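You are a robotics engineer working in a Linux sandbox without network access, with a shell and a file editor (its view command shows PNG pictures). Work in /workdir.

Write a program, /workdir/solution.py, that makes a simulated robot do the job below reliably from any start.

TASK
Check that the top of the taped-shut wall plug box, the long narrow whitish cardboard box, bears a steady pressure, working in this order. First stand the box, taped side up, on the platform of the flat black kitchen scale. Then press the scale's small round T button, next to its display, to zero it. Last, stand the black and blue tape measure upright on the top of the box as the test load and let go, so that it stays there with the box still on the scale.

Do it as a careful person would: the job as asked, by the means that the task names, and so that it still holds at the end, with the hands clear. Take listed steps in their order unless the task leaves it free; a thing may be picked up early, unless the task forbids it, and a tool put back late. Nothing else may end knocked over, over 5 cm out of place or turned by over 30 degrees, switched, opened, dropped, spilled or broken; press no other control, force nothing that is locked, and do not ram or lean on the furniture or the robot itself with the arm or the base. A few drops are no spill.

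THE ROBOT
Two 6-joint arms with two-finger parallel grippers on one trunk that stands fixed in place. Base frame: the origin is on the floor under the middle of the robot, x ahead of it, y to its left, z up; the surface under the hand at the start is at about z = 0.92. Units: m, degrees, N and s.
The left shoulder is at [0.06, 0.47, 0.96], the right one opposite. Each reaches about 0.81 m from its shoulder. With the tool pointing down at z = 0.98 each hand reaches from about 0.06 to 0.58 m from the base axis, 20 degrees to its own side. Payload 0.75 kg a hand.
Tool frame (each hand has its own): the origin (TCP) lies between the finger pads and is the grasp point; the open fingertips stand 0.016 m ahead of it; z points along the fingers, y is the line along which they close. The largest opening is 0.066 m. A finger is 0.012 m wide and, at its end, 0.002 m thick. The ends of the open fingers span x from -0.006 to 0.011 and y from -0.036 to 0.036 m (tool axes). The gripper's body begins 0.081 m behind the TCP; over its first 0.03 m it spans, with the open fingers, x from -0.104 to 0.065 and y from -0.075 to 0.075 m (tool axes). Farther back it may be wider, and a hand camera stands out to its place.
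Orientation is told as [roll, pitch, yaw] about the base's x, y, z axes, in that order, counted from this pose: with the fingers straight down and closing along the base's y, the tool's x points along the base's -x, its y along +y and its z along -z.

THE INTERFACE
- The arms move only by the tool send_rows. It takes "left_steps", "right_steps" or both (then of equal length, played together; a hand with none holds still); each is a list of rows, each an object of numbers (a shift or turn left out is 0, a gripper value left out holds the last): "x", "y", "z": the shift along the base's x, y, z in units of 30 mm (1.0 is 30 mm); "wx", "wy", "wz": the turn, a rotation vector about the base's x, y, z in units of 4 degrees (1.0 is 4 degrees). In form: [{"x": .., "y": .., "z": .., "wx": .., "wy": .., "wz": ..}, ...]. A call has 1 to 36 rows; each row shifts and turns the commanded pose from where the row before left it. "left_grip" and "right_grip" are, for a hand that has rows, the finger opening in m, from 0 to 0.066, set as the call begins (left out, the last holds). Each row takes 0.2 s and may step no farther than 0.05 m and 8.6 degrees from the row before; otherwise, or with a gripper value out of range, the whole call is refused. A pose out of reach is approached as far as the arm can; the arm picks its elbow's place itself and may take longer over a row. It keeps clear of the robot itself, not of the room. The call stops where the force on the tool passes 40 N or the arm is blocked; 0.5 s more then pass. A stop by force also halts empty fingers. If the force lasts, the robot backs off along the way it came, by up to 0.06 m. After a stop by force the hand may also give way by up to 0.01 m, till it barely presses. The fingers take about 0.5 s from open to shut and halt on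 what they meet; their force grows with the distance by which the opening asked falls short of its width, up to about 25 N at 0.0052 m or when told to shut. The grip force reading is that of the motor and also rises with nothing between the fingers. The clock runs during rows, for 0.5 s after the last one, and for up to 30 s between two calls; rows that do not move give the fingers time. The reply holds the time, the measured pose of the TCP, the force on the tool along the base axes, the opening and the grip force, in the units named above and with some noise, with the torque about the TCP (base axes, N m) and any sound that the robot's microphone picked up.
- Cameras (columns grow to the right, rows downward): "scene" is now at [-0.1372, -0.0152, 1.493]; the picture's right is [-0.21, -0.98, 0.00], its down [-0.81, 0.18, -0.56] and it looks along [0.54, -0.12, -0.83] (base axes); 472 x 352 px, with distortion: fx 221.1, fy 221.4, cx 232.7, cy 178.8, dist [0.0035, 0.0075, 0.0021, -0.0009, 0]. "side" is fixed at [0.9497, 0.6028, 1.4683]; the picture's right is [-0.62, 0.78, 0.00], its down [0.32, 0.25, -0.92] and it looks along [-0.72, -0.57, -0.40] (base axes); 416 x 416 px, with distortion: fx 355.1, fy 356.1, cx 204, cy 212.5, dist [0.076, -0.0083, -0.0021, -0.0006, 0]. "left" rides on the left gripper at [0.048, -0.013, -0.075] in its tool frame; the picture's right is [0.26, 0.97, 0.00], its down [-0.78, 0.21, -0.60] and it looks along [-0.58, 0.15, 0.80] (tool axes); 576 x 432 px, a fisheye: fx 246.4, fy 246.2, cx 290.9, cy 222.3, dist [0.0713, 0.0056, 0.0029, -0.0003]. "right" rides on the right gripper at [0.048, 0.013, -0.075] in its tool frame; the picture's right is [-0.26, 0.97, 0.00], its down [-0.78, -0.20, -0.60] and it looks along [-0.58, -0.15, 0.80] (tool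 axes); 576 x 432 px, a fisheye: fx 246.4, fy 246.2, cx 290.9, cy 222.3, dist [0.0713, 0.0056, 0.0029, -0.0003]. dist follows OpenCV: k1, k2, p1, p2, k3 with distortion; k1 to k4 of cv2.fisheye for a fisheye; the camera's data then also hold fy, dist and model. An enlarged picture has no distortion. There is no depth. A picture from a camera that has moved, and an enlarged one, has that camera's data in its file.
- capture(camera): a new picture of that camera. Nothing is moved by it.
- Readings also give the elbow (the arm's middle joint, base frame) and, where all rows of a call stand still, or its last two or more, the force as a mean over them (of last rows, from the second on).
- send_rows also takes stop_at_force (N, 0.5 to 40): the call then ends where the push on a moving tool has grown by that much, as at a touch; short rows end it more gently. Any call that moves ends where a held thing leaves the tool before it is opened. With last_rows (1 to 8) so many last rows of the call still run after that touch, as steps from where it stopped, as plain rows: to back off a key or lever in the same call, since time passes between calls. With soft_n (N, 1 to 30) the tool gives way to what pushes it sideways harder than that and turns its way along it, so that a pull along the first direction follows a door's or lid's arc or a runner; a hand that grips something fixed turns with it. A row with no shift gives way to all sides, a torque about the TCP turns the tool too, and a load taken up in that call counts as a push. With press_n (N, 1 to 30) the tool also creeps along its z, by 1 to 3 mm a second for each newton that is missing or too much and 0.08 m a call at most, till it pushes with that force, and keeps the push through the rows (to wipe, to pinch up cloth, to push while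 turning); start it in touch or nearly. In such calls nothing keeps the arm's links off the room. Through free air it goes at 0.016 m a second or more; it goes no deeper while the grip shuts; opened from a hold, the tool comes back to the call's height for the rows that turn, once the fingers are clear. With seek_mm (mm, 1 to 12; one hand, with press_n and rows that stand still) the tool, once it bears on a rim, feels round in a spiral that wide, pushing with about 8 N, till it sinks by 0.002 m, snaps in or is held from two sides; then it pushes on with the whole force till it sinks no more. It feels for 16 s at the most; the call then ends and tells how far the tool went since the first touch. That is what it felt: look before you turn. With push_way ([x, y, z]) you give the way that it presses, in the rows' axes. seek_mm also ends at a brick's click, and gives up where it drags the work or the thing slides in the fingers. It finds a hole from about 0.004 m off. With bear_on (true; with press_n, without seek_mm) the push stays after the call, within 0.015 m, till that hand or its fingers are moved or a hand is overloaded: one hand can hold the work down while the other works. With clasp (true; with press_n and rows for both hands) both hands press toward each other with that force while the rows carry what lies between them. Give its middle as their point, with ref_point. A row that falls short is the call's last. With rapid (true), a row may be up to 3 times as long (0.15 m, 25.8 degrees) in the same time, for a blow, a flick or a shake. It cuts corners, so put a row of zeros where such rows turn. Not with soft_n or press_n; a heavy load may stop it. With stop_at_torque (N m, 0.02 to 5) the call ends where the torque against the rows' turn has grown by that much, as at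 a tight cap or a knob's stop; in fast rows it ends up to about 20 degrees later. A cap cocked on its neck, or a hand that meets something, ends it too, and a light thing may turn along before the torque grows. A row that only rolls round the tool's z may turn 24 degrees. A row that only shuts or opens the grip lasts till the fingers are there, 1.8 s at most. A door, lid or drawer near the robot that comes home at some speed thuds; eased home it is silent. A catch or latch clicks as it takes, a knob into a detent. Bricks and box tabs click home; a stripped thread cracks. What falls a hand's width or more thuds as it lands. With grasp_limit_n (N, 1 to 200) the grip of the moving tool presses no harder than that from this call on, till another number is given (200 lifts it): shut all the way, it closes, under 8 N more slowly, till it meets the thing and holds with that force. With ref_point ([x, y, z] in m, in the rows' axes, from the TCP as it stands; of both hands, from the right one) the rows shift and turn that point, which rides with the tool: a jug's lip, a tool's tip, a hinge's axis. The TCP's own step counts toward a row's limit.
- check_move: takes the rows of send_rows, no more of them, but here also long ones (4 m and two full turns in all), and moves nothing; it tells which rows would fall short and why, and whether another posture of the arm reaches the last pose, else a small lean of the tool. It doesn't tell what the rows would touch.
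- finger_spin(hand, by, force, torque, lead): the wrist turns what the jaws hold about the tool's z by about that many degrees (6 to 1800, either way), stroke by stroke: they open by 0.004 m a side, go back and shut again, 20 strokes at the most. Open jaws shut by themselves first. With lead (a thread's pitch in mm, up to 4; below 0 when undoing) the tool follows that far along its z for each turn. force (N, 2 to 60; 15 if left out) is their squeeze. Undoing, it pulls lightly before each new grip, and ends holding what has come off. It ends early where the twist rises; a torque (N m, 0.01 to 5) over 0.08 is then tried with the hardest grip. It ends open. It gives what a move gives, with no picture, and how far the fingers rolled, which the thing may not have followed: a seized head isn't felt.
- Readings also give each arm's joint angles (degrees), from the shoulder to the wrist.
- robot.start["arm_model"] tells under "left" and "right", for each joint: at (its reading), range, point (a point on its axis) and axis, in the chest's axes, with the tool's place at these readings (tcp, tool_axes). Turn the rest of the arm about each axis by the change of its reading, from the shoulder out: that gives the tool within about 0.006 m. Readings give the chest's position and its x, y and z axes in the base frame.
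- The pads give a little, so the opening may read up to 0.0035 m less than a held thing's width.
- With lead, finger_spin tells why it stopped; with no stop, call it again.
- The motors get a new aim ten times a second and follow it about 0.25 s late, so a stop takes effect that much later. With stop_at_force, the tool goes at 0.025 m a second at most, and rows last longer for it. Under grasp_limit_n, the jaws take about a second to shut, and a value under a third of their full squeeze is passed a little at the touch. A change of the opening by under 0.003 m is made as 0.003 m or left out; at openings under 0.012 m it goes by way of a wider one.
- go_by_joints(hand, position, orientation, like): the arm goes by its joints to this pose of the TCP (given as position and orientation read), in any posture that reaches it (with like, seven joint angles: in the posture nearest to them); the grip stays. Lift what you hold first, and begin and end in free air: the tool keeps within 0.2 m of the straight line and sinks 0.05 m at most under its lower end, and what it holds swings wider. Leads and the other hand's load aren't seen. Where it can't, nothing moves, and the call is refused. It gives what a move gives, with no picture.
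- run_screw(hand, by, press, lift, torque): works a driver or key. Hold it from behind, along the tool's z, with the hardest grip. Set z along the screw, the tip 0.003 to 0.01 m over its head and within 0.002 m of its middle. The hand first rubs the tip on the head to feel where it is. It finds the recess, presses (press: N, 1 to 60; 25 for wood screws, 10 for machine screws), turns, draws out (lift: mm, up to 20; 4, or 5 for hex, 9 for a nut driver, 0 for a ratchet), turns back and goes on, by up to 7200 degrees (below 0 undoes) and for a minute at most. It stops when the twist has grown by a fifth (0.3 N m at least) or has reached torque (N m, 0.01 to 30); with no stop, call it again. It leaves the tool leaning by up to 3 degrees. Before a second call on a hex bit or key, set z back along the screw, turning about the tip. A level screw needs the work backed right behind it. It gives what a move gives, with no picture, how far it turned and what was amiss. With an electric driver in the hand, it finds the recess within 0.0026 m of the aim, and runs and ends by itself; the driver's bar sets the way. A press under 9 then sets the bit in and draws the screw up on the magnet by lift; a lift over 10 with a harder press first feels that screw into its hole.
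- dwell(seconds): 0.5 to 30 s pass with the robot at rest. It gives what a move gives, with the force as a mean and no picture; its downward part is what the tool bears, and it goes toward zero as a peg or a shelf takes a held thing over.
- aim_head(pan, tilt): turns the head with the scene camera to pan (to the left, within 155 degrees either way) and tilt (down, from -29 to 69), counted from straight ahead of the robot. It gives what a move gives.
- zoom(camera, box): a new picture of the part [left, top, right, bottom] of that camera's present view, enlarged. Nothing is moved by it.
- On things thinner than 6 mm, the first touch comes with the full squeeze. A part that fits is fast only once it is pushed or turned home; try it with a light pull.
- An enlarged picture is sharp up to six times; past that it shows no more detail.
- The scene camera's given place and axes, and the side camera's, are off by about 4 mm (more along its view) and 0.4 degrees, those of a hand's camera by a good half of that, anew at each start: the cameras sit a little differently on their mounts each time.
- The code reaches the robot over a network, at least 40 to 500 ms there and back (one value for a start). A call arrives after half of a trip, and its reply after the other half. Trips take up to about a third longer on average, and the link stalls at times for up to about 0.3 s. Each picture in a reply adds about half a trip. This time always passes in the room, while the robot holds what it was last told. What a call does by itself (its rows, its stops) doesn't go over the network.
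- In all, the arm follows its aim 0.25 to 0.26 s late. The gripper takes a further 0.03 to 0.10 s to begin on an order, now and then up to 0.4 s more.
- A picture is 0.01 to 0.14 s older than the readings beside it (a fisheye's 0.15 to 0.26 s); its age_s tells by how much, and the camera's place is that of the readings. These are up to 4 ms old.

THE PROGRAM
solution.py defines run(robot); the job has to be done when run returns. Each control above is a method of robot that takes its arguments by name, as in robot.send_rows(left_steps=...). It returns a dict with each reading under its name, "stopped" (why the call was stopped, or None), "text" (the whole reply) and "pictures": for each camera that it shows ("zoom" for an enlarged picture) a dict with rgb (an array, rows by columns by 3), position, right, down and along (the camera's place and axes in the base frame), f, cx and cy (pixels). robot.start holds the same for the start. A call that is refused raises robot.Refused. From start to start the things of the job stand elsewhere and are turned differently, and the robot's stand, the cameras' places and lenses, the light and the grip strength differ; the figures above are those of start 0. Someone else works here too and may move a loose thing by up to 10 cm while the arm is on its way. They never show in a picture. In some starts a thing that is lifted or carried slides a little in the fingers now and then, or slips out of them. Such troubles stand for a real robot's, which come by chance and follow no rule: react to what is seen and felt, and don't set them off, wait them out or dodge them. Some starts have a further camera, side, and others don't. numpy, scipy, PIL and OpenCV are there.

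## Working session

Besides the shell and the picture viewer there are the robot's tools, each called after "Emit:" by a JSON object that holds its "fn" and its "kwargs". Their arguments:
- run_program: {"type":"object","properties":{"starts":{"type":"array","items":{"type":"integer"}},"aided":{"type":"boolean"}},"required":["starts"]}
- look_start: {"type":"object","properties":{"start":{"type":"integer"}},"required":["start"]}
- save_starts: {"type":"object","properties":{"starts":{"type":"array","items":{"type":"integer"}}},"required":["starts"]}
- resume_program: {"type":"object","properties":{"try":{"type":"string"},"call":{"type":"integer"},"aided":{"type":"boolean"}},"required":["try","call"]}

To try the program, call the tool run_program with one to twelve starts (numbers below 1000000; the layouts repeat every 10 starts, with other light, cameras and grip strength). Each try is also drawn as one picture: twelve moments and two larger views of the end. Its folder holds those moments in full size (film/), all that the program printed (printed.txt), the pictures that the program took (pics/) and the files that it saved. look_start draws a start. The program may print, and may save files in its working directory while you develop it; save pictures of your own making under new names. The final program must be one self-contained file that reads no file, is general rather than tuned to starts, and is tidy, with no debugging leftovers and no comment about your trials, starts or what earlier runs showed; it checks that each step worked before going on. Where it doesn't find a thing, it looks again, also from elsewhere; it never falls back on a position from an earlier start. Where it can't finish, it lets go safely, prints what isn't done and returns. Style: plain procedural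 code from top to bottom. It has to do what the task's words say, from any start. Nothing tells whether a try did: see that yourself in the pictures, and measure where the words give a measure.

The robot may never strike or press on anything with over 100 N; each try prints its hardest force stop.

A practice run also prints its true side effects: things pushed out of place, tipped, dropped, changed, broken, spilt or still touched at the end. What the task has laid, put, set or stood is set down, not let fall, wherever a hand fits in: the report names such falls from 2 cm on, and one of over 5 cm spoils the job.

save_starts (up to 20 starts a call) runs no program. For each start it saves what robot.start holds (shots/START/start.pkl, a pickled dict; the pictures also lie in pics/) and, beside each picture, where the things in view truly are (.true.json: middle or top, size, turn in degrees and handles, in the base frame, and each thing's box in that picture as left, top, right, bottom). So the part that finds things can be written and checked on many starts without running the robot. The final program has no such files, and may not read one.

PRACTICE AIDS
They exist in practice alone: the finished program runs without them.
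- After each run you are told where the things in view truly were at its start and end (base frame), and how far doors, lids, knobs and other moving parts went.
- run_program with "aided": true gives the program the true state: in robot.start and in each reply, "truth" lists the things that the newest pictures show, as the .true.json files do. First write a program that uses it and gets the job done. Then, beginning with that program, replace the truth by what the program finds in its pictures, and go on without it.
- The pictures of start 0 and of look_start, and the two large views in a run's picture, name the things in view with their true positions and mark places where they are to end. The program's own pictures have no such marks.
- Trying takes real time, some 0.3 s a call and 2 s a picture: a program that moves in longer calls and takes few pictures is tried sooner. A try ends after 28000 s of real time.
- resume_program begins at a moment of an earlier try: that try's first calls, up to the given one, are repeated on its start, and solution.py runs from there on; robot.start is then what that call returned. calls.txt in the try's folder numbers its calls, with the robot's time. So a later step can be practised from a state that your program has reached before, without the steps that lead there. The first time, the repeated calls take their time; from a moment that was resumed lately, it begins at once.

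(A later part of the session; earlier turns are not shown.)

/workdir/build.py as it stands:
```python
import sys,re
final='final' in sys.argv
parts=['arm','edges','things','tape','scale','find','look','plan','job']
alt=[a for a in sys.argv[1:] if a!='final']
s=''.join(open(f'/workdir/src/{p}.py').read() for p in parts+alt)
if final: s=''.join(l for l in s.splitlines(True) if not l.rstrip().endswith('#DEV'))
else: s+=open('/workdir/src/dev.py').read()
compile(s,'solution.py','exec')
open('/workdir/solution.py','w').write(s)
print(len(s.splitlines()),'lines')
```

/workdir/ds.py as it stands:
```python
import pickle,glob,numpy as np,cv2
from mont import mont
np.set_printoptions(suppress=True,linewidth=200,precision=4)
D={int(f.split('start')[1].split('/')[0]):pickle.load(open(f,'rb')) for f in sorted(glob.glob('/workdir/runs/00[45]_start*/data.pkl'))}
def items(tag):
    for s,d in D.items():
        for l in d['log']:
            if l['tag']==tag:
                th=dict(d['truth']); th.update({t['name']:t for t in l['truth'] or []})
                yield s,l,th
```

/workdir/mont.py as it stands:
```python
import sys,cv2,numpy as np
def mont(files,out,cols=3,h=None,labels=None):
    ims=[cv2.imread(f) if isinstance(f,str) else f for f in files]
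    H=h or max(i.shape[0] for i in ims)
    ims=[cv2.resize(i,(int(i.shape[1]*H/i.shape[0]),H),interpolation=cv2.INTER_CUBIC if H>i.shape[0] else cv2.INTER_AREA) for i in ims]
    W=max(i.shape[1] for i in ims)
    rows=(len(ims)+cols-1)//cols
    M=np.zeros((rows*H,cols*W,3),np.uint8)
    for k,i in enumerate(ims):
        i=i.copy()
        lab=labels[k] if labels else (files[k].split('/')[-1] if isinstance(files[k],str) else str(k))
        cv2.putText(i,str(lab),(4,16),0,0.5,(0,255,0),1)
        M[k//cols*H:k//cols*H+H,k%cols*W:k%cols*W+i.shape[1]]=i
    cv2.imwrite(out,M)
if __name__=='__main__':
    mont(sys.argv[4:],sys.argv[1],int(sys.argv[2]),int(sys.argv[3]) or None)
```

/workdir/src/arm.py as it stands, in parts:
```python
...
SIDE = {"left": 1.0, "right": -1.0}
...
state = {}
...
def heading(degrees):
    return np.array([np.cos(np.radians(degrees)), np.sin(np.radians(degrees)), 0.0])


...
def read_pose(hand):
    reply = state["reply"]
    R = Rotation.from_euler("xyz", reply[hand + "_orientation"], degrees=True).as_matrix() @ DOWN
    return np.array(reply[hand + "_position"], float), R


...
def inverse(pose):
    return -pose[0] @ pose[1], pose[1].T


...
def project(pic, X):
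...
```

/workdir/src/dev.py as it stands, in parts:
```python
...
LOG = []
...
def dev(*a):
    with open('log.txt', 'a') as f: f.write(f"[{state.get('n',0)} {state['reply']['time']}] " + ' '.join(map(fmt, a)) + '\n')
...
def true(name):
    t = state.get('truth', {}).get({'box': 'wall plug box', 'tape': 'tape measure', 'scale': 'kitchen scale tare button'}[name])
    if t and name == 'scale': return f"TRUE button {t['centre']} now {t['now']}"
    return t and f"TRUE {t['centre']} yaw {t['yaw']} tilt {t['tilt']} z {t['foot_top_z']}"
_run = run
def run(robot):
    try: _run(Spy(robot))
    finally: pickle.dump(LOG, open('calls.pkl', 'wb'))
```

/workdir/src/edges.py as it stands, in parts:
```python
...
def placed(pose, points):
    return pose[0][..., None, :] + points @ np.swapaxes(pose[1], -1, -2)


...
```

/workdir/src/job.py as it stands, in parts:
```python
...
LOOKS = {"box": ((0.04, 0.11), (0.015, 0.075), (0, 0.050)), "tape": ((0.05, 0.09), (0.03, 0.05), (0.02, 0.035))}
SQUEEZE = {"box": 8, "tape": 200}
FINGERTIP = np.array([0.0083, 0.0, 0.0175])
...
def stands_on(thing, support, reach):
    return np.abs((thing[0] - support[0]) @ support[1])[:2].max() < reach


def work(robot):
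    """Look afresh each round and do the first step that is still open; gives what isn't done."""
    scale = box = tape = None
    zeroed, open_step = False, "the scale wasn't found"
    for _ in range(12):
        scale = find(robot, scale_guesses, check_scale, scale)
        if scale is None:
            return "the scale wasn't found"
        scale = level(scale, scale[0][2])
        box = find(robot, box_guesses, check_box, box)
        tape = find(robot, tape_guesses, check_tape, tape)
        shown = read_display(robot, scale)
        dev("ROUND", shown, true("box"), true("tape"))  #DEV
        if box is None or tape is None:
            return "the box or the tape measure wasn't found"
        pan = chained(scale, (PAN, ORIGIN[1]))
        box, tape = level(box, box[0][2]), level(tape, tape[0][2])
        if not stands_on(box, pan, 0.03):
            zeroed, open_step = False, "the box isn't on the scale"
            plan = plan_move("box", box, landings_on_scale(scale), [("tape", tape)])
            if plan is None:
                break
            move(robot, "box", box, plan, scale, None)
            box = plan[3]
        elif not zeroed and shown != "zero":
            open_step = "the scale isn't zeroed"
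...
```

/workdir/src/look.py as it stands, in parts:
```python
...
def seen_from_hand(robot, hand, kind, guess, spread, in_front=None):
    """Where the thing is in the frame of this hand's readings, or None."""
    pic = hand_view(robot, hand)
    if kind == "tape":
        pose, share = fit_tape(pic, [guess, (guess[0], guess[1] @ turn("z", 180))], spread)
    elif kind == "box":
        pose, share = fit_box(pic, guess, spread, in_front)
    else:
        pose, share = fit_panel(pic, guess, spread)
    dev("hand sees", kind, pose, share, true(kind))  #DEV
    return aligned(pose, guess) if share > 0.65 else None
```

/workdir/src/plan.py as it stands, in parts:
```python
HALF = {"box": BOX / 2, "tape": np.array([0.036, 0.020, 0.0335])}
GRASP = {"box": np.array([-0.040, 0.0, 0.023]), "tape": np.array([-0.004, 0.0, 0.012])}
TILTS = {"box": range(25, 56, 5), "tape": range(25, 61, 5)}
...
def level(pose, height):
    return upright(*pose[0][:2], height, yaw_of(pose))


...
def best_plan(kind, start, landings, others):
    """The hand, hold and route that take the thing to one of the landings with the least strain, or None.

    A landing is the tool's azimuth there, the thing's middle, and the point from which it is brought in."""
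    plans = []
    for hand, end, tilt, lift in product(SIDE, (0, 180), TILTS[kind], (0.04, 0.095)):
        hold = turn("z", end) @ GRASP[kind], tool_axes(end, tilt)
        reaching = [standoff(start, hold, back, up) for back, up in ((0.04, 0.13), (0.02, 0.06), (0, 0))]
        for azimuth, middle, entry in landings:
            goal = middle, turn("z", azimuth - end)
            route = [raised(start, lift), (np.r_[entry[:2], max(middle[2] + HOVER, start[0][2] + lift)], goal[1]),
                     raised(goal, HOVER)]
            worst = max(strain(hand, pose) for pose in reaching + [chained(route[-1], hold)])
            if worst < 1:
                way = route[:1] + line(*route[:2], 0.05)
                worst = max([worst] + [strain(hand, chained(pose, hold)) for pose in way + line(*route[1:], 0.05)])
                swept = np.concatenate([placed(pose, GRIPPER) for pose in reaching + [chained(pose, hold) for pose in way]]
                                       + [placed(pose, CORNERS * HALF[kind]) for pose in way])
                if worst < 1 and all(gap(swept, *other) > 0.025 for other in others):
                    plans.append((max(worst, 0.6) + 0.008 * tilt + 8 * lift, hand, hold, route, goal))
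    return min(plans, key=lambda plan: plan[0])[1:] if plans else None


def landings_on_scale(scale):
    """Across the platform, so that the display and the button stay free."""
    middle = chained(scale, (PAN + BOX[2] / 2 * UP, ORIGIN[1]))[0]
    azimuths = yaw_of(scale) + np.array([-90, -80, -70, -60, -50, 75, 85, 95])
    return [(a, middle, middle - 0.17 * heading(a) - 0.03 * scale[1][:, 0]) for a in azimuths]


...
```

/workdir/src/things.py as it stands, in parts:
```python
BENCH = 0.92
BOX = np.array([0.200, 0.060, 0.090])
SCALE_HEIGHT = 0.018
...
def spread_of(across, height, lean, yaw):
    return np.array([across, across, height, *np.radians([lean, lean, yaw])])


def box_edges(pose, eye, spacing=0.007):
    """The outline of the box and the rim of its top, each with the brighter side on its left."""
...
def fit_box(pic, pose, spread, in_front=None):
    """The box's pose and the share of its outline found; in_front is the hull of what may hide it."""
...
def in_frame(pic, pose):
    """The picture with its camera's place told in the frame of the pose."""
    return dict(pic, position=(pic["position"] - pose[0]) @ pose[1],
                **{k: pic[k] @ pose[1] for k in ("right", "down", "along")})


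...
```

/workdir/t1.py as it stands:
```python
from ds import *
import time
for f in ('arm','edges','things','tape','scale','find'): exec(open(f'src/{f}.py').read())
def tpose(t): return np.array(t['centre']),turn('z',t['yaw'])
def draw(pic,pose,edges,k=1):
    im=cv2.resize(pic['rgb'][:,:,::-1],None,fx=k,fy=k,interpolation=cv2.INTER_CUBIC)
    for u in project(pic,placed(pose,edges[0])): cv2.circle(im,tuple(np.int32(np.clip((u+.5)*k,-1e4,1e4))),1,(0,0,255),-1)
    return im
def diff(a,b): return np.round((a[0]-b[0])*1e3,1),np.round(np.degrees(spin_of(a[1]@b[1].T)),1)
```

```bash
cd /workdir && for d in runs/008_*; do echo == $d; grep -v "hand sees\|fingers\| in \[" $d/log.txt | sed 's/TRUE//; s/yaw [-0-9.]*//' ; done
```

```text
== runs/008_start1
[5 10.4] scale <[0.5285, -0.0071, 0.9414] [-0.6, 0.4, -0.2]> 0.9829
[7 10.4] box <[0.3782, 0.3143, 0.9656] [-0.5, 0.5, 164.3]> 1
[11 20.1] off [-0.6, -2.8, 2.6]
[14 24.4] off [-2.4, -0.1, -5.1]
[17 28.6] off [0.7, 0.1, -0.5]
[23 38.0] grip 0.0593 6.6 <[0.04, 0.0004, 0.0224] [180.0, 45.2, 0.1]>  [0.379, 0.318, 0.965]  tilt 0 z [0.92, 1.01]
[26 41.4] F 8 0.0593 6.8  [0.379, 0.318, 0.965]  tilt 0 z [0.92, 1.01]
[28 44.4]    up 0.0593 6.6  [0.375, 0.318, 0.985]  tilt 12 z [0.92, 1.05]
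[29 53.0]    8s 0.0593 6.9  [0.376, 0.318, 0.988]  tilt 14 z [0.92, 1.056]
[33 60.9] F 10 0.0589 8.3  [0.381, 0.318, 0.965]  tilt 0 z [0.92, 1.01]
[35 63.9]    up 0.0593 8.9  [0.376, 0.318, 0.986]  tilt 12 z [0.92, 1.051]
[36 72.5]    8s 0.0589 8.2  [0.376, 0.317, 0.989]  tilt 14 z [0.92, 1.057]
[41 80.9] F 12 0.0589 10.2  [0.38, 0.317, 0.965]  tilt 0 z [0.92, 1.01]
[43 84.0]    up 0.0589 10.4  [0.376, 0.318, 0.981]  tilt 9 z [0.92, 1.042]
[44 92.7]    8s 0.0589 9.6  [0.377, 0.317, 0.984]  tilt 11 z [0.92, 1.048]
[49 100.7] F 14 0.0589 12.5  [0.381, 0.317, 0.965]  tilt 0 z [0.92, 1.01]
[51 103.6]    up 0.0589 11.8  [0.376, 0.32, 0.982]  tilt 9 z [0.922, 1.042]
[52 112.3]    8s 0.0585 12.2  [0.377, 0.318, 0.986]  tilt 8 z [0.927, 1.046]
[57 120.5] F 16 0.0585 15  [0.38, 0.317, 0.965]  tilt 0 z [0.92, 1.01]
[59 123.6]    up 0.0585 14.8  [0.381, 0.318, 0.992]  tilt 2 z [0.943, 1.041]
[60 132.2]    8s 0.0585 14.7  [0.382, 0.317, 0.996]  tilt 3 z [0.946, 1.046]
[65 140.8] F 18 0.0585 15.5  [0.38, 0.317, 0.965]  tilt 0 z [0.92, 1.01]
[67 143.8]    up 0.0585 15.2  [0.38, 0.317, 0.991]  tilt 1 z [0.944, 1.038]
[68 152.4]    8s 0.0585 15.8  [0.381, 0.316, 0.995]  tilt 2 z [0.947, 1.042]
[73 160.9] F 19 0.0578 17.9  [0.38, 0.317, 0.965]  tilt 0 z [0.92, 1.01]
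[74 163.0] F 20 0.0574 17.3  [0.38, 0.317, 0.965]  tilt 0 z [0.92, 1.01]
[75 165.0] F 21 0.0574 18.1  [0.38, 0.317, 0.965]  tilt 0 z [0.92, 1.01]
[76 167.1] F 22 0.0574 18  [0.38, 0.317, 0.965]  tilt 0 z [0.92, 1.01]
[77 169.1] F 23 0.0574 18.2  [0.38, 0.317, 0.965]  tilt 0 z [0.92, 1.01]
[78 171.2] F 24 0.0574 17.9  [0.38, 0.317, 0.965]  tilt 0 z [0.92, 1.01]
[79 173.2] F 25 0.0555 20  [0.381, 0.317, 0.965]  tilt 0 z [0.92, 1.01]
[80 175.2] F 26 0.0555 19.7  [0.381, 0.317, 0.965]  tilt 0 z [0.92, 1.01]
[81 177.3] F 200 0.0486 27.2  [0.381, 0.317, 0.965]  tilt 1 z [0.92, 1.011]
== runs/008_start22
[5 7.7] scale <[0.5359, -0.0036, 0.9369] [-0.0, 0.1, -0.2]> 0.9829
[7 7.7] box <[0.328, 0.2521, 0.9648] [0.2, -0.1, 25.8]> 1
[11 20.7] off [-3.7, -0.9, -0.6]
[14 25.6] off [0.5, 0.9, -1.9]
[17 30.5] off [0.4, 1.2, -0.5]
[23 41.1] grip 0.0592 6.9 <[-0.0395, 0.0012, 0.0209] [179.6, 45.1, 179.3]>  [0.324, 0.254, 0.965]  tilt 0 z [0.92, 1.01]
[26 45.2] F 8 0.0595 6  [0.324, 0.254, 0.965]  tilt 0 z [0.92, 1.01]
[28 48.3]    up 0.0595 7.3  [0.322, 0.253, 0.986]  tilt 13 z [0.92, 1.052]
[29 57.2]    8s 0.0592 7  [0.322, 0.252, 0.988]  tilt 14 z [0.92, 1.056]
[33 65.8] F 10 0.0592 8.4  [0.325, 0.253, 0.965]  tilt 0 z [0.92, 1.01]
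[35 69.1]    up 0.0592 9.2  [0.32, 0.251, 0.986]  tilt 13 z [0.92, 1.052]
[36 78.0]    8s 0.0592 8.5  [0.32, 0.25, 0.988]  tilt 14 z [0.92, 1.056]
[41 87.5] F 12 0.059 10  [0.325, 0.253, 0.965]  tilt 0 z [0.92, 1.01]
[43 90.8]    up 0.059 9.8  [0.321, 0.251, 0.988]  tilt 9 z [0.927, 1.048]
[44 99.7]    8s 0.059 9.7  [0.321, 0.25, 0.988]  tilt 14 z [0.92, 1.056]
[49 109.2] F 14 0.059 12.5  [0.324, 0.254, 0.965]  tilt 0 z [0.92, 1.01]
[51 112.5]    up 0.059 12  [0.323, 0.254, 0.991]  tilt 1 z [0.945, 1.037]
[52 121.3]    8s 0.059 12.1  [0.323, 0.253, 0.994]  tilt 1 z [0.947, 1.04]
[56 128.9] F 16 0.0587 14.9  [0.325, 0.254, 0.965]  tilt 0 z [0.92, 1.01]
[58 132.3]    up 0.0587 15.3  [0.322, 0.252, 0.993]  tilt 1 z [0.947, 1.04]
[59 141.1]    8s 0.0587 15.6  [0.323, 0.251, 0.996]  tilt 1 z [0.95, 1.043]
[63 148.7] F 18 0.0587 16.2  [0.324, 0.252, 0.965]  tilt 0 z [0.92, 1.01]
[65 152.2]    up 0.0587 16.5  [0.321, 0.251, 0.995]  tilt 1 z [0.949, 1.041]
[66 161.0]    8s 0.0587 16.4  [0.322, 0.25, 0.997]  tilt 1 z [0.951, 1.044]
[70 168.6] F 19 0.0585 18.4  [0.322, 0.254, 0.965]  tilt 0 z [0.92, 1.01]
[71 170.9] F 20 0.0585 18.8  [0.322, 0.254, 0.965]  tilt 0 z [0.92, 1.01]
[72 173.1] F 21 0.0585 18.9  [0.322, 0.254, 0.965]  tilt 0 z [0.92, 1.01]
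[73 175.4] F 22 0.0585 18.8  [0.322, 0.254, 0.965]  tilt 0 z [0.92, 1.01]
[74 177.6] F 23 0.0585 19.3  [0.322, 0.254, 0.965]  tilt 0 z [0.92, 1.01]
[75 179.9] F 24 0.0585 18.6  [0.322, 0.254, 0.965]  tilt 0 z [0.92, 1.01]
[76 182.2] F 25 0.0585 19.1  [0.322, 0.254, 0.965]  tilt 0 z [0.92, 1.01]
[77 184.4] F 26 0.0583 25  [0.322, 0.254, 0.965]  tilt 0 z [0.92, 1.01]
[78 186.7] F 200 0.057 28.8  [0.322, 0.254, 0.965]  tilt 0 z [0.92, 1.01]
== runs/008_start24
[5 10.3] scale <[0.5183, -0.0005, 0.9321] [-0.2, 0.7, -0.2]> 0.9829
[7 10.3] box <[0.2879, 0.1961, 0.9626] [-0.9, -0.3, 124.2]> 1
[11 20.1] off [3.1, -16.5, -12.3]
[14 24.7] off [-7.7, -1.3, -2.6]
[17 28.4] off [-1.1, 2.2, 2.4]
[20 31.7] off [-0.3, -0.9, 3.0]
[26 39.6] grip 0.0593 7.3 <[0.0394, 0.0001, 0.022] [-179.9, 40.0, -0.1]>  [0.301, 0.195, 0.965]  tilt 0 z [0.92, 1.01]
[29 42.7] F 8 0.0593 6.7  [0.301, 0.195, 0.965]  tilt 0 z [0.92, 1.01]
[31 45.5]    up 0.0593 7.1  [0.299, 0.198, 0.986]  tilt 13 z [0.92, 1.053]
[32 54.0]    8s 0.0593 6.9  [0.3, 0.198, 0.988]  tilt 14 z [0.92, 1.057]
[36 60.6] F 10 0.0593 8.7  [0.301, 0.195, 0.965]  tilt 0 z [0.92, 1.01]
[38 63.4]    up 0.0593 9  [0.3, 0.198, 0.986]  tilt 12 z [0.92, 1.051]
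[39 72.0]    8s 0.0593 8.7  [0.3, 0.198, 0.988]  tilt 14 z [0.92, 1.056]
[43 79.1] F 12 0.0589 10  [0.301, 0.194, 0.965]  tilt 0 z [0.92, 1.01]
[45 81.8]    up 0.0593 10.3  [0.299, 0.196, 0.987]  tilt 13 z [0.92, 1.054]
[46 90.4]    8s 0.0589 9.6  [0.3, 0.196, 0.989]  tilt 15 z [0.92, 1.059]
[50 97.0] F 14 0.0589 12.2  [0.301, 0.193, 0.965]  tilt 0 z [0.92, 1.01]
[52 99.7]    up 0.0589 12.3  [0.302, 0.196, 0.994]  tilt 1 z [0.948, 1.041]
[53 108.3]    8s 0.0589 12.5  [0.303, 0.195, 0.996]  tilt 3 z [0.946, 1.046]
[58 115.3] F 16 0.0585 14.1  [0.302, 0.194, 0.965]  tilt 0 z [0.92, 1.01]
[60 118.0]    up 0.0585 13.5  [0.301, 0.193, 0.996]  tilt 1 z [0.95, 1.043]
[61 126.5]    8s 0.0585 13.7  [0.302, 0.193, 1.0]  tilt 1 z [0.953, 1.048]
[65 132.8] F 18 0.0585 15.9  [0.302, 0.195, 0.965]  tilt 0 z [0.92, 1.01]
[67 135.5]    up 0.0585 16  [0.301, 0.192, 0.995]  tilt 0 z [0.949, 1.04]
[68 144.0]    8s 0.0585 15.6  [0.302, 0.191, 0.999]  tilt 1 z [0.953, 1.045]
[72 150.4] F 19 0.0585 19.3  [0.301, 0.194, 0.965]  tilt 0 z [0.92, 1.01]
[73 152.4] F 20 0.0585 19.1  [0.301, 0.194, 0.965]  tilt 0 z [0.92, 1.01]
[74 154.4] F 21 0.0585 18.6  [0.301, 0.194, 0.965]  tilt 0 z [0.92, 1.01]
[75 156.3] F 22 0.0585 19.4  [0.301, 0.194, 0.965]  tilt 0 z [0.92, 1.01]
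[76 158.3] F 23 0.0585 19.1  [0.301, 0.194, 0.965]  tilt 0 z [0.92, 1.01]
[77 160.2] F 24 0.0585 18.7  [0.301, 0.194, 0.965]  tilt 0 z [0.92, 1.01]
[78 162.2] F 25 0.0585 18.5  [0.301, 0.194, 0.965]  tilt 0 z [0.92, 1.01]
[79 164.1] F 26 0.0578 23.6  [0.301, 0.194, 0.965]  tilt 0 z [0.92, 1.01]
[80 166.1] F 200 0.0559 27.1  [0.3, 0.194, 0.965]  tilt 0 z [0.92, 1.01]
== runs/008_start27
[5 6.4] scale <[0.5306, -0.0095, 0.9433] [-0.6, 0.1, -0.3]> 0.9829
[7 6.4] box <[0.3329, 0.2411, 0.9691] [-0.8, 0.1, 109.5]> 1
[11 17.6] off [2.0, 1.0, 3.6]
[14 21.7] off [1.1, -4.5, -7.7]
[17 26.5] off [1.1, -1.3, -0.1]
[20 30.0] off [-0.2, -2.8, 0.1]
[23 33.1] off [-0.8, -1.0, 3.4]
[29 41.5] grip 0.0595 7 <[0.0399, -0.0001, 0.0217] [179.7, 45.2, -0.2]>  [0.331, 0.247, 0.965]  tilt 0 z [0.92, 1.01]
[32 44.9] F 8 0.0595 6.7  [0.331, 0.247, 0.965]  tilt 0 z [0.92, 1.01]
[34 47.9]    up 0.0595 6.3  [0.33, 0.249, 0.987]  tilt 13 z [0.92, 1.053]
[35 56.5]    8s 0.0592 6.5  [0.331, 0.25, 0.989]  tilt 15 z [0.92, 1.058]
[39 63.5] F 10 0.0592 9.4  [0.331, 0.247, 0.965]  tilt 0 z [0.92, 1.01]
[41 66.5]    up 0.0592 9.1  [0.33, 0.249, 0.987]  tilt 13 z [0.92, 1.053]
[42 75.1]    8s 0.0592 8.6  [0.332, 0.249, 0.989]  tilt 15 z [0.92, 1.058]
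[46 81.8] F 12 0.0592 9.8  [0.331, 0.248, 0.965]  tilt 0 z [0.92, 1.01]
[48 84.7]    up 0.0592 9.7  [0.331, 0.25, 0.992]  tilt 7 z [0.935, 1.048]
[49 93.4]    8s 0.0592 9.7  [0.332, 0.25, 0.993]  tilt 11 z [0.93, 1.056]
[53 100.5] F 14 0.0589 12.9  [0.329, 0.247, 0.965]  tilt 0 z [0.92, 1.01]
[55 103.4]    up 0.0589 12.7  [0.331, 0.25, 0.993]  tilt 3 z [0.944, 1.043]
[56 112.0]    8s 0.0589 12.9  [0.332, 0.249, 0.998]  tilt 3 z [0.948, 1.048]
[60 118.8] F 16 0.0586 15.4  [0.33, 0.248, 0.965]  tilt 0 z [0.92, 1.01]
[62 121.7]    up 0.0586 15.4  [0.33, 0.248, 0.992]  tilt 0 z [0.946, 1.037]
[63 130.4]    8s 0.0586 15.5  [0.332, 0.248, 0.995]  tilt 1 z [0.95, 1.041]
[67 137.0] F 18 0.0586 15.7  [0.33, 0.248, 0.965]  tilt 0 z [0.92, 1.01]
[69 140.1]    up 0.0586 15.9  [0.331, 0.248, 0.994]  tilt 0 z [0.948, 1.04]
[70 148.8]    8s 0.0586 16.2  [0.332, 0.248, 0.998]  tilt 1 z [0.952, 1.044]
[74 155.4] F 19 0.0586 18.7  [0.33, 0.248, 0.965]  tilt 0 z [0.92, 1.01]
[75 157.4] F 20 0.0586 19  [0.33, 0.248, 0.965]  tilt 0 z [0.92, 1.01]
[76 159.4] F 21 0.0586 18.6  [0.33, 0.248, 0.965]  tilt 0 z [0.92, 1.01]
[77 161.5] F 22 0.0586 18.3  [0.33, 0.248, 0.965]  tilt 0 z [0.92, 1.01]
[78 163.5] F 23 0.0586 18.8  [0.33, 0.248, 0.965]  tilt 0 z [0.92, 1.01]
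[79 165.6] F 24 0.0586 18.6  [0.33, 0.248, 0.965]  tilt 0 z [0.92, 1.01]
[80 167.6] F 25 0.0586 18.6  [0.33, 0.248, 0.965]  tilt 0 z [0.92, 1.01]
[81 169.6] F 26 0.0582 25.5  [0.33, 0.248, 0.965]  tilt 0 z [0.92, 1.01]
[82 171.7] F 200 0.0573 29.3  [0.33, 0.248, 0.965]  tilt 0 z [0.92, 1.01]
```

View /workdir/v/a.png

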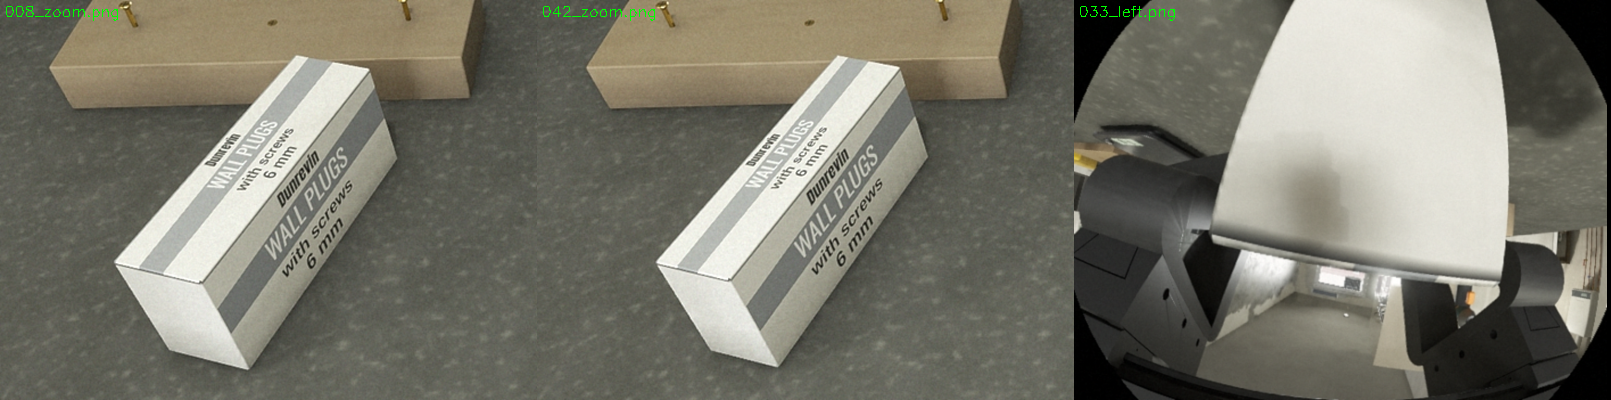

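```bash
cd /workdir
python3 - <<'E'
s=open('/workdir/src/job.py').read()
s=s.replace('SQUEEZE = {"box": 8, "tape": 200}','SQUEEZE = {"box": 16, "tape": 24}')
s=s.replace('''        box, tape = level(box, box[0][2]), level(tape, tape[0][2])
''','''        box = level(box, BENCH + BOX[2] / 2 + SCALE_HEIGHT * stands_on(box, pan, 0.07))
        tape = level(tape, HALF["tape"][2] + (box[0][2] + BOX[2] / 2 if tape[0][2] > box[0][2] + 0.04 else BENCH))
''').replace("scale = level(scale, scale[0][2])","scale = level(scale, BENCH + SCALE_HEIGHT)")
open('/workdir/src/job.py','w').write(s)
s=open('/workdir/src/plan.py').read()
s=s.replace('np.array([-0.040, 0.0, 0.023])','np.array([-0.032, 0.0, 0.023])')
s=s.replace('[(a, middle, middle - 0.17 * heading(a) - 0.03 * scale[1][:, 0]) for a in azimuths]','[(a, middle - 0.013 * heading(a), middle - 0.17 * heading(a) - 0.03 * scale[1][:, 0]) for a in azimuths]')
s=s.replace('0.008 * tilt','0.016 * tilt')
open('/workdir/src/plan.py','w').write(s)
E
python3 t5.py; python3 build.py
```

```text
0 B l tilt 55 az -13->-50 lift 0.04 s 0.07 0.87 to [ 0.54 -0.09] | T r tilt 45 az 4->30 lift 0.04 s 0.55 0.57 to [ 0.54 -0.09] 0.6
1 B l tilt 40 az -15->-50 lift 0.04 s 0.32 0.65 to [0.54 0.01] | T r tilt 60 az 104->50 lift 0.04 s 0.37 0.68 to [0.54 0.01] 0.5
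2 B l tilt 40 az 26->-50 lift 0.04 s 0.14 0.65 to [0.54 0.01] | T r tilt 55 az 39->30 lift 0.04 s 0.94 0.93 to [0.54 0.01] 0.4
3 B l tilt 40 az -5->-50 lift 0.04 s 0.00 0.65 to [0.54 0.01] | T r tilt 60 az -38->40 lift 0.04 s 0.49 0.68 to [0.54 0.01] 0.5
4 B l tilt 40 az -56->-50 lift 0.04 s 0.40 0.65 to [0.54 0.01] | T r tilt 60 az -2->40 lift 0.04 s 0.39 0.68 to [0.54 0.01] 0.4
5 B l tilt 25 az -118->-50 lift 0.04 s 0.00 0.60 to [0.54 0.11] | T r tilt 25 az -2->0 lift 0.04 s 0.00 0.55 to [0.33 0.  ] | T l tilt 45 az 0->-60 lift 0.04 s 0.08 0.58 to [0.54 0.11] 1.3
6 B l tilt 45 az -96->-50 lift 0.04 s 0.16 0.55 to [0.59 0.06] | T r tilt 25 az -7->0 lift 0.04 s 0.00 0.55 to [0.33 0.  ] | T l tilt 60 az 0->-40 lift 0.04 s 0.11 0.58 to [0.59 0.06] 1.0
7 B l tilt 40 az -71->-50 lift 0.04 s 0.06 0.65 to [0.54 0.01] | T r tilt 60 az -55->40 lift 0.04 s 0.39 0.68 to [0.54 0.01] 0.4
8 B l tilt 55 az 2->-50 lift 0.04 s 0.11 0.87 to [ 0.54 -0.09] | T r tilt 45 az 58->30 lift 0.04 s 0.02 0.57 to [ 0.54 -0.09] 0.5
9 B l tilt 40 az -109->-50 lift 0.04 s 0.12 0.65 to [0.54 0.01] | T r tilt 60 az -40->40 lift 0.04 s 0.47 0.68 to [0.54 0.01] 0.5
919 lines
```

Emit:
{"fn": "run_program", "kwargs": {"starts": [1], "aided": true}}

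```text
start 1: the program ran to its end; ended at 108 s after 73 calls; force stops 0; side effects: none; picture: runs/009_start1/film.png
truly, at the start (base frame, m): wall plug box middle [0.379, 0.318, 0.965], turned -15.0 degrees; kitchen scale pan top [0.548, 0.0, 0.938], turned -90.0 degrees; kitchen scale tare button middle [0.444, -0.055, 0.939], slid to -0.0 (shut 0.0, open 0.002); tape measure middle [0.419, -0.259, 0.953], turned 104.0 degrees; right batten screw middle [0.584, 0.27, 0.975], slid to 0.0 (shut 0.0, open 0.022); kitchen scale middle [0.53, 0.0, 0.929], turned -90.0 degrees; screw batten middle [0.58, 0.38, 0.942], turned -88.0 degrees
truly, at the end (base frame, m): wall plug box middle [0.54, 0.01, 0.983], turned -60.0 degrees; kitchen scale pan top [0.548, 0.0, 0.938], turned -90.0 degrees; kitchen scale tare button middle [0.444, -0.055, 0.939], slid to -0.0 (shut 0.0, open 0.002); tape measure middle [0.419, -0.259, 0.953], turned 104.0 degrees; sanding block middle [0.55, -0.57, 0.936], turned -5.0 degrees; screw batten middle [0.58, 0.38, 0.942], turned -88.0 degrees; microwave power dial middle [0.577, -0.84, 1.114], turned to 180.0 degrees (shut 0.0, open 180.0)
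truly, parts that move: kitchen scale tare button slides from 0 (shut) to 2 (open) mm: -0 at the start, -0 to -0 on the way, -0 at the end; right batten screw slides from 0 (shut) to 22 (open) mm: 0 at the start, 0 to 0 on the way, 0 at the end; microwave power dial turns from 0 (shut) to 180 (open) degrees: 180 at the start, 180 to 180 on the way, 180 at the end; left batten screw slides from 0 (shut) to 22 (open) mm: 0 at the start, 0 to 0 on the way, 0 at the end; middle batten screw slides from 0 (shut) to 22 (open) mm: 22 at the start, 22 to 22 on the way, 22 at the end
Not done: the scale wasn't found
```

```bash
cd /workdir && cat > lg.sh <<'E'
#!/bin/bash
# lg.sh run-glob [grep -v pattern]
for d in runs/$1; do echo == $d; grep -v "${2:-fingers}" $d/log.txt | sed 's/TRUE /T/g; s/, / /g; s/ yaw / y/g; s/ tilt / t/g; s/0\.\([0-9]\)/.\1/g' ; done
E
chmod +x lg.sh; ./lg.sh '009_*' 'fingers\| in \['
```

```text
== runs/009_start1
[5 1.3] scale <[.5288 -.0074 .941] [-.3 .3 -.3]> .9915
[7 1.3] box <[.3782 .3142 .9656] [-.6 .5 164.3]> 1
[9 1.3] tape <[.4101 -.2626 .9673] [.3 .1 105.4]> .9672
[10 1.3] ROUND zero T[.379 .318 .965] y-15.0 t0 z [.92 1.01] T[.419 -.259 .953] y104.0 t1 z [.92 .987]
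[10 1.3] plan box left <[.032 -.0 .023] [18.0 45.0 -.0]> <[.5403 .0038 .983] [.0 .0 119.7]>
[14 23.3] hand sees box <[.3781 .3142 .9687] [.2 .8 162.7]> .9865 T[.379 .318 .965] y-15.0 t0 z [.92 1.01]
[14 23.3] off [-1.0 -2.4 2.6]
[17 27.9] hand sees box <[.3782 .3146 .9684] [.4 1.0 162.6]> .8889 T[.379 .318 .965] y-15.0 t0 z [.92 1.01]
[17 27.9] off [-2.5 .3 -5.1]
[20 32.8] hand sees box <[.3829 .3165 .965] [.8 1.2 161.7]> .7639 T[.379 .318 .965] y-15.0 t0 z [.92 1.01]
[20 32.8] off [-3.5 -5.7 -3.6]
[23 37.2] hand sees box <[.3856 .3162 .9645] [.4 1.2 161.8]> .8611 T[.379 .318 .965] y-15.0 t0 z [.92 1.01]
[23 37.2] off [-2.6 .2 -1.5]
[29 46.0] grip .0585 14.8 <[.0314 .0003 .0224] [-179.8 45.1 -.1]> T[.381 .321 .965] y-16.0 t0 z [.92 1.01]
[33 5.6] carried <[.3561 .3247 1.0263] [-179.7 46.1 161.3]> .0585 T[.381 .319 1.006] y-17.0 t1 z [.958 1.053]
[35 55.3] carried <[.4247 .1694 1.0351] [-179.5 45.6 119.9]> .0585 T[.437 .149 1.013] y-59.0 t2 z [.965 1.062]
[36 55.3] held <[.4343 .1432 1.0163] [-1.7 -1.6 12.5]> .8667 guess <[.4328 .1401 1.014] [.2 .5 119.7]> T[.437 .149 1.012] y-59.0 t2 z [.963 1.061]
[38 61.0] carried <[.5322 .0304 1.0246] [-176.8 46.3 121.1]> .0585 T[.545 .009 1.002] y-6.0 t4 z [.954 1.051]
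[39 61.0] held <[.5439 .0036 1.0052] [3.3 -.4 119.2]> .8333 guess <[.5395 .0003 1.0039] [2.1 1.2 119.0]> T[.545 .009 1.002] y-6.0 t4 z [.954 1.051]
[41 64.4] carried <[.5274 .0297 1.0109] [178.7 46.3 118.2]> .0585 T[.541 .01 .989] y-6.0 t0 z [.943 1.034]
[43 65.8] down 1.008 T[.54 .01 .986] y-6.0 t0 z [.941 1.031] T[.419 -.259 .953] y104.0 t1 z [.92 .987]
[45 67.2] down 1.006 T[.54 .01 .983] y-6.0 t0 z [.938 1.029] T[.419 -.259 .953] y104.0 t1 z [.92 .987]
[50 79.3] left T[.54 .01 .983] y-6.0 t0 z [.938 1.028]
[52 79.3] scale <[.5303 -.0089 .9397] [-.3 .2 -1.3]> .4188
[53 79.3] scale <[.5316 -.0158 .9381] [-.2 .0 -5.9]> .2735
[54 79.3] scale <[.4735 -.1017 .9379] [.2 -.0 -59.7]> .2393
[55 79.3] scale <[.3587 -.0076 .9388] [-.0 .0 -179.5]> .3504
[58 87.1] scale <[.5306 -.0085 .9443] [-.2 .3 -.2]> .453
[59 87.1] scale <[.4842 -.1074 .9357] [.0 .1 -59.5]> .2564
[60 87.1] scale <[.5357 -.0172 .9396] [-.2 .0 -5.5]> .2137
[61 87.1] scale <[.3692 -.036 .938] [-.0 .2 -161.4]> .07692
[64 95.3] scale <[.528 -.0117 .9404] [-.2 -.1 -5.0]> .2906
[65 95.3] scale <[.5298 -.0122 .9381] [-.2 .1 -5.4]> .265
[66 95.3] scale <[.3559 -.003 .9397] [.1 .1 179.4]> .3761
[67 95.3] scale <[.4775 -.1024 .935] [-.1 .2 -59.6]> .2479
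[70 102.8] scale <[.5281 -.008 .9403] [-.2 .3 -.6]> .4103
[71 102.8] scale <[.5289 -.0154 .9393] [-.1 .0 -5.4]> .2735
[72 102.8] scale <[.4735 -.1024 .9365] [.1 .1 -59.5]> .2308
[73 102.8] scale <[.3575 -.0077 .9385] [-.0 -.0 -179.6]> .3419
```

```bash
cd /workdir && sed -i 's|s/0\\.\\(\[0-9\]\\)/.\\1/g|s/\\b0\\.\\([0-9]\\)/.\\1/g|' lg.sh && cat lg.sh && python3 - <<'E'
s=open('/workdir/src/look.py').read()
s=s.replace('''    dev("hand sees", kind, pose, share, true(kind))  #DEV
''','''    dev("hand sees", kind, pose, share, true(kind))  #DEV
    keep(kind, pic, guess, spread, pose, share, in_front)  #DEV
''')
open('/workdir/src/look.py','w').write(s)
s=open('/workdir/src/dev.py').read()
s=s.replace("_run = run\n","""KEPT = []
def keep(kind, pic, guess, spread, pose, share, extra=None):
    KEPT.append(dict(n=state.get('n'), kind=kind, pic=pic, guess=guess, spread=spread, pose=pose, share=share, extra=extra, truth=dict(state.get('truth', {})), tool={h: read_pose(h) for h in SIDE}))
_run = run
""").replace("finally: pickle.dump(LOG, open('calls.pkl', 'wb'))","finally: pickle.dump(LOG, open('calls.pkl', 'wb')); pickle.dump(KEPT, open('kept.pkl', 'wb'))")
open('/workdir/src/dev.py','w').write(s)
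E
ls runs/009_start1/pics | grep left.png; P=runs/009_start1/pics; python3 mont.py v/a.png 3 432 $(ls $P/*left.png | tail -n +2)
```

```text
#!/bin/bash
# lg.sh run-glob [grep -v pattern]
for d in runs/$1; do echo == $d; grep -v "${2:-fingers}" $d/log.txt | sed 's/TRUE /T/g; s/, / /g; s/ yaw / y/g; s/ tilt / t/g; s/\b0\.\([0-9]\)/.\1/g' ; done
000_left.png
016_left.png
020_left.png
024_left.png
027_left.png
037_left.png
```

View /workdir/v/a.png

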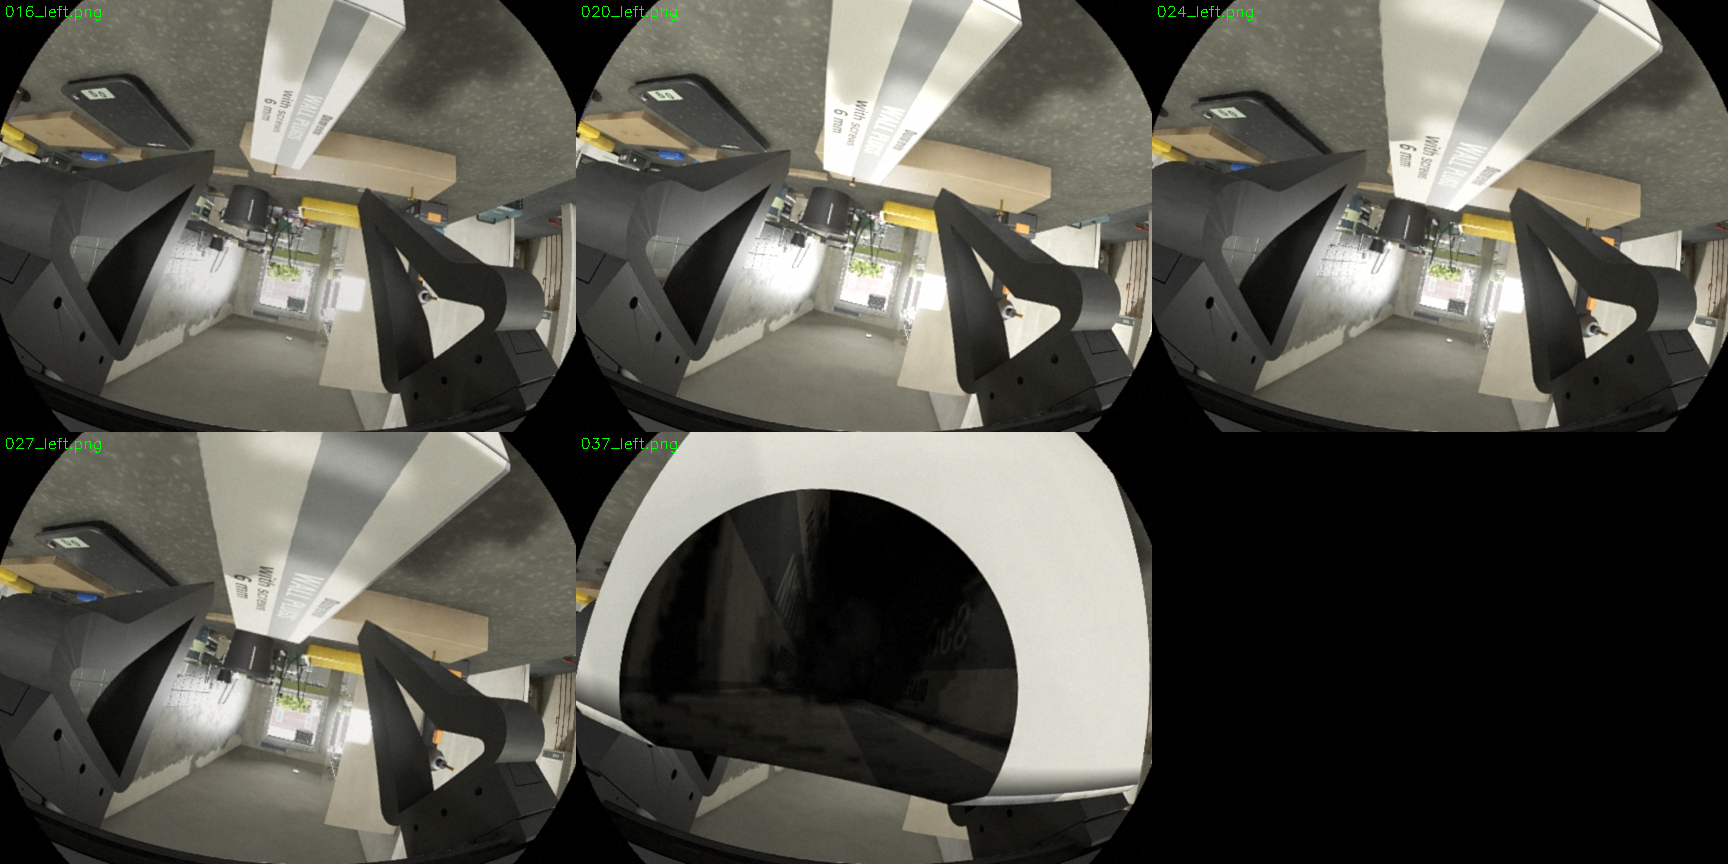

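```bash
cd /workdir && cat > t6.py <<'E'
from t1 import *
import json
from PIL import Image
def loadpic(f):
    j=json.load(open(f+'.json')); p={k:(np.array(v) if isinstance(v,list) else v) for k,v in j.items()}
    p['rgb']=np.array(Image.open(f+'.png').convert('RGB')); return p
if __name__=='__main__':
    L={l[0]:l for l in pickle.load(open('runs/009_start1/calls.pkl','rb'))}
    ims=[];pose=(np.array([.3782,.3146,.9684]),Rotation.from_euler('xyz',[.4,1.0,162.6],degrees=True).as_matrix())
    for n,f in ((17,'020'),(20,'024'),(23,'027')):
        state['reply']=L[n-1][3]; tool=read_pose('left'); fing=L[n+1][5]['left']
        pic=loadpic(f'runs/009_start1/pics/{f}_left')
        pic=in_frame(in_frame(in_frame(pic,tool),fing),inverse(tool))
        p,s=fit_box(pic,pose,spread_of(.003,.003,1,1)); print(diff(p,pose),s, (pic['position']-pose[0])@pose[1]*1e3)
        im=draw(pic,p,box_edges(p,pic['position']),2)
        for u in project(pic,placed(pose,box_edges(pose,pic['position'])[0])): cv2.circle(im,tuple(np.int32(np.clip((u+.5)*2,-1e4,1e4))),2,(255,0,0),-1)
        ims.append(im[:460,360:1080])
    mont(ims,'v/a.png',3)
E
python3 t6.py; grep " in \[" runs/009_start1/log.txt
```

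```text
(array([-0. , -0.1,  0. ]), array([-0.1,  0.1,  0. ])) 0.8888888888888888 [139.2678  12.4794 123.8901]
(array([ 4.7,  2. , -3.4]), array([-0.4, -0.1, -0.9])) 0.7638888888888888 [114.741    8.0554  90.5433]
(array([ 5.8,  2.1, -3.8]), array([-0.1, -0.2, -0.8])) 0.8169014084507042 [111.4835   2.2565  87.0241]
[24 39.5] in [0.4, -0.8, 0.2] [-1.2, -2.0, 8.1] TRUE [0.38, 0.318, 0.965] yaw -15.0 tilt 0 z [0.92, 1.01]
[25 40.5] in [0.2, 0.5, -0.0] [-0.6, -0.9, 8.4] TRUE [0.38, 0.319, 0.965] yaw -16.0 tilt 0 z [0.92, 1.01]
[26 41.7] in [-0.4, 1.3, 0.5] [-0.6, 1.1, 8.8] TRUE [0.38, 0.32, 0.965] yaw -16.0 tilt 0 z [0.92, 1.01]
[27 42.7] in [-0.7, -0.7, -0.5] [-2.1, -2.4, 7.5] TRUE [0.38, 0.32, 0.965] yaw -16.0 tilt 0 z [0.92, 1.01]
[28 43.6] in [0.6, -0.3, 0.6] [-1.4, -1.7, 7.6] TRUE [0.38, 0.32, 0.965] yaw -16.0 tilt 0 z [0.92, 1.01]
```

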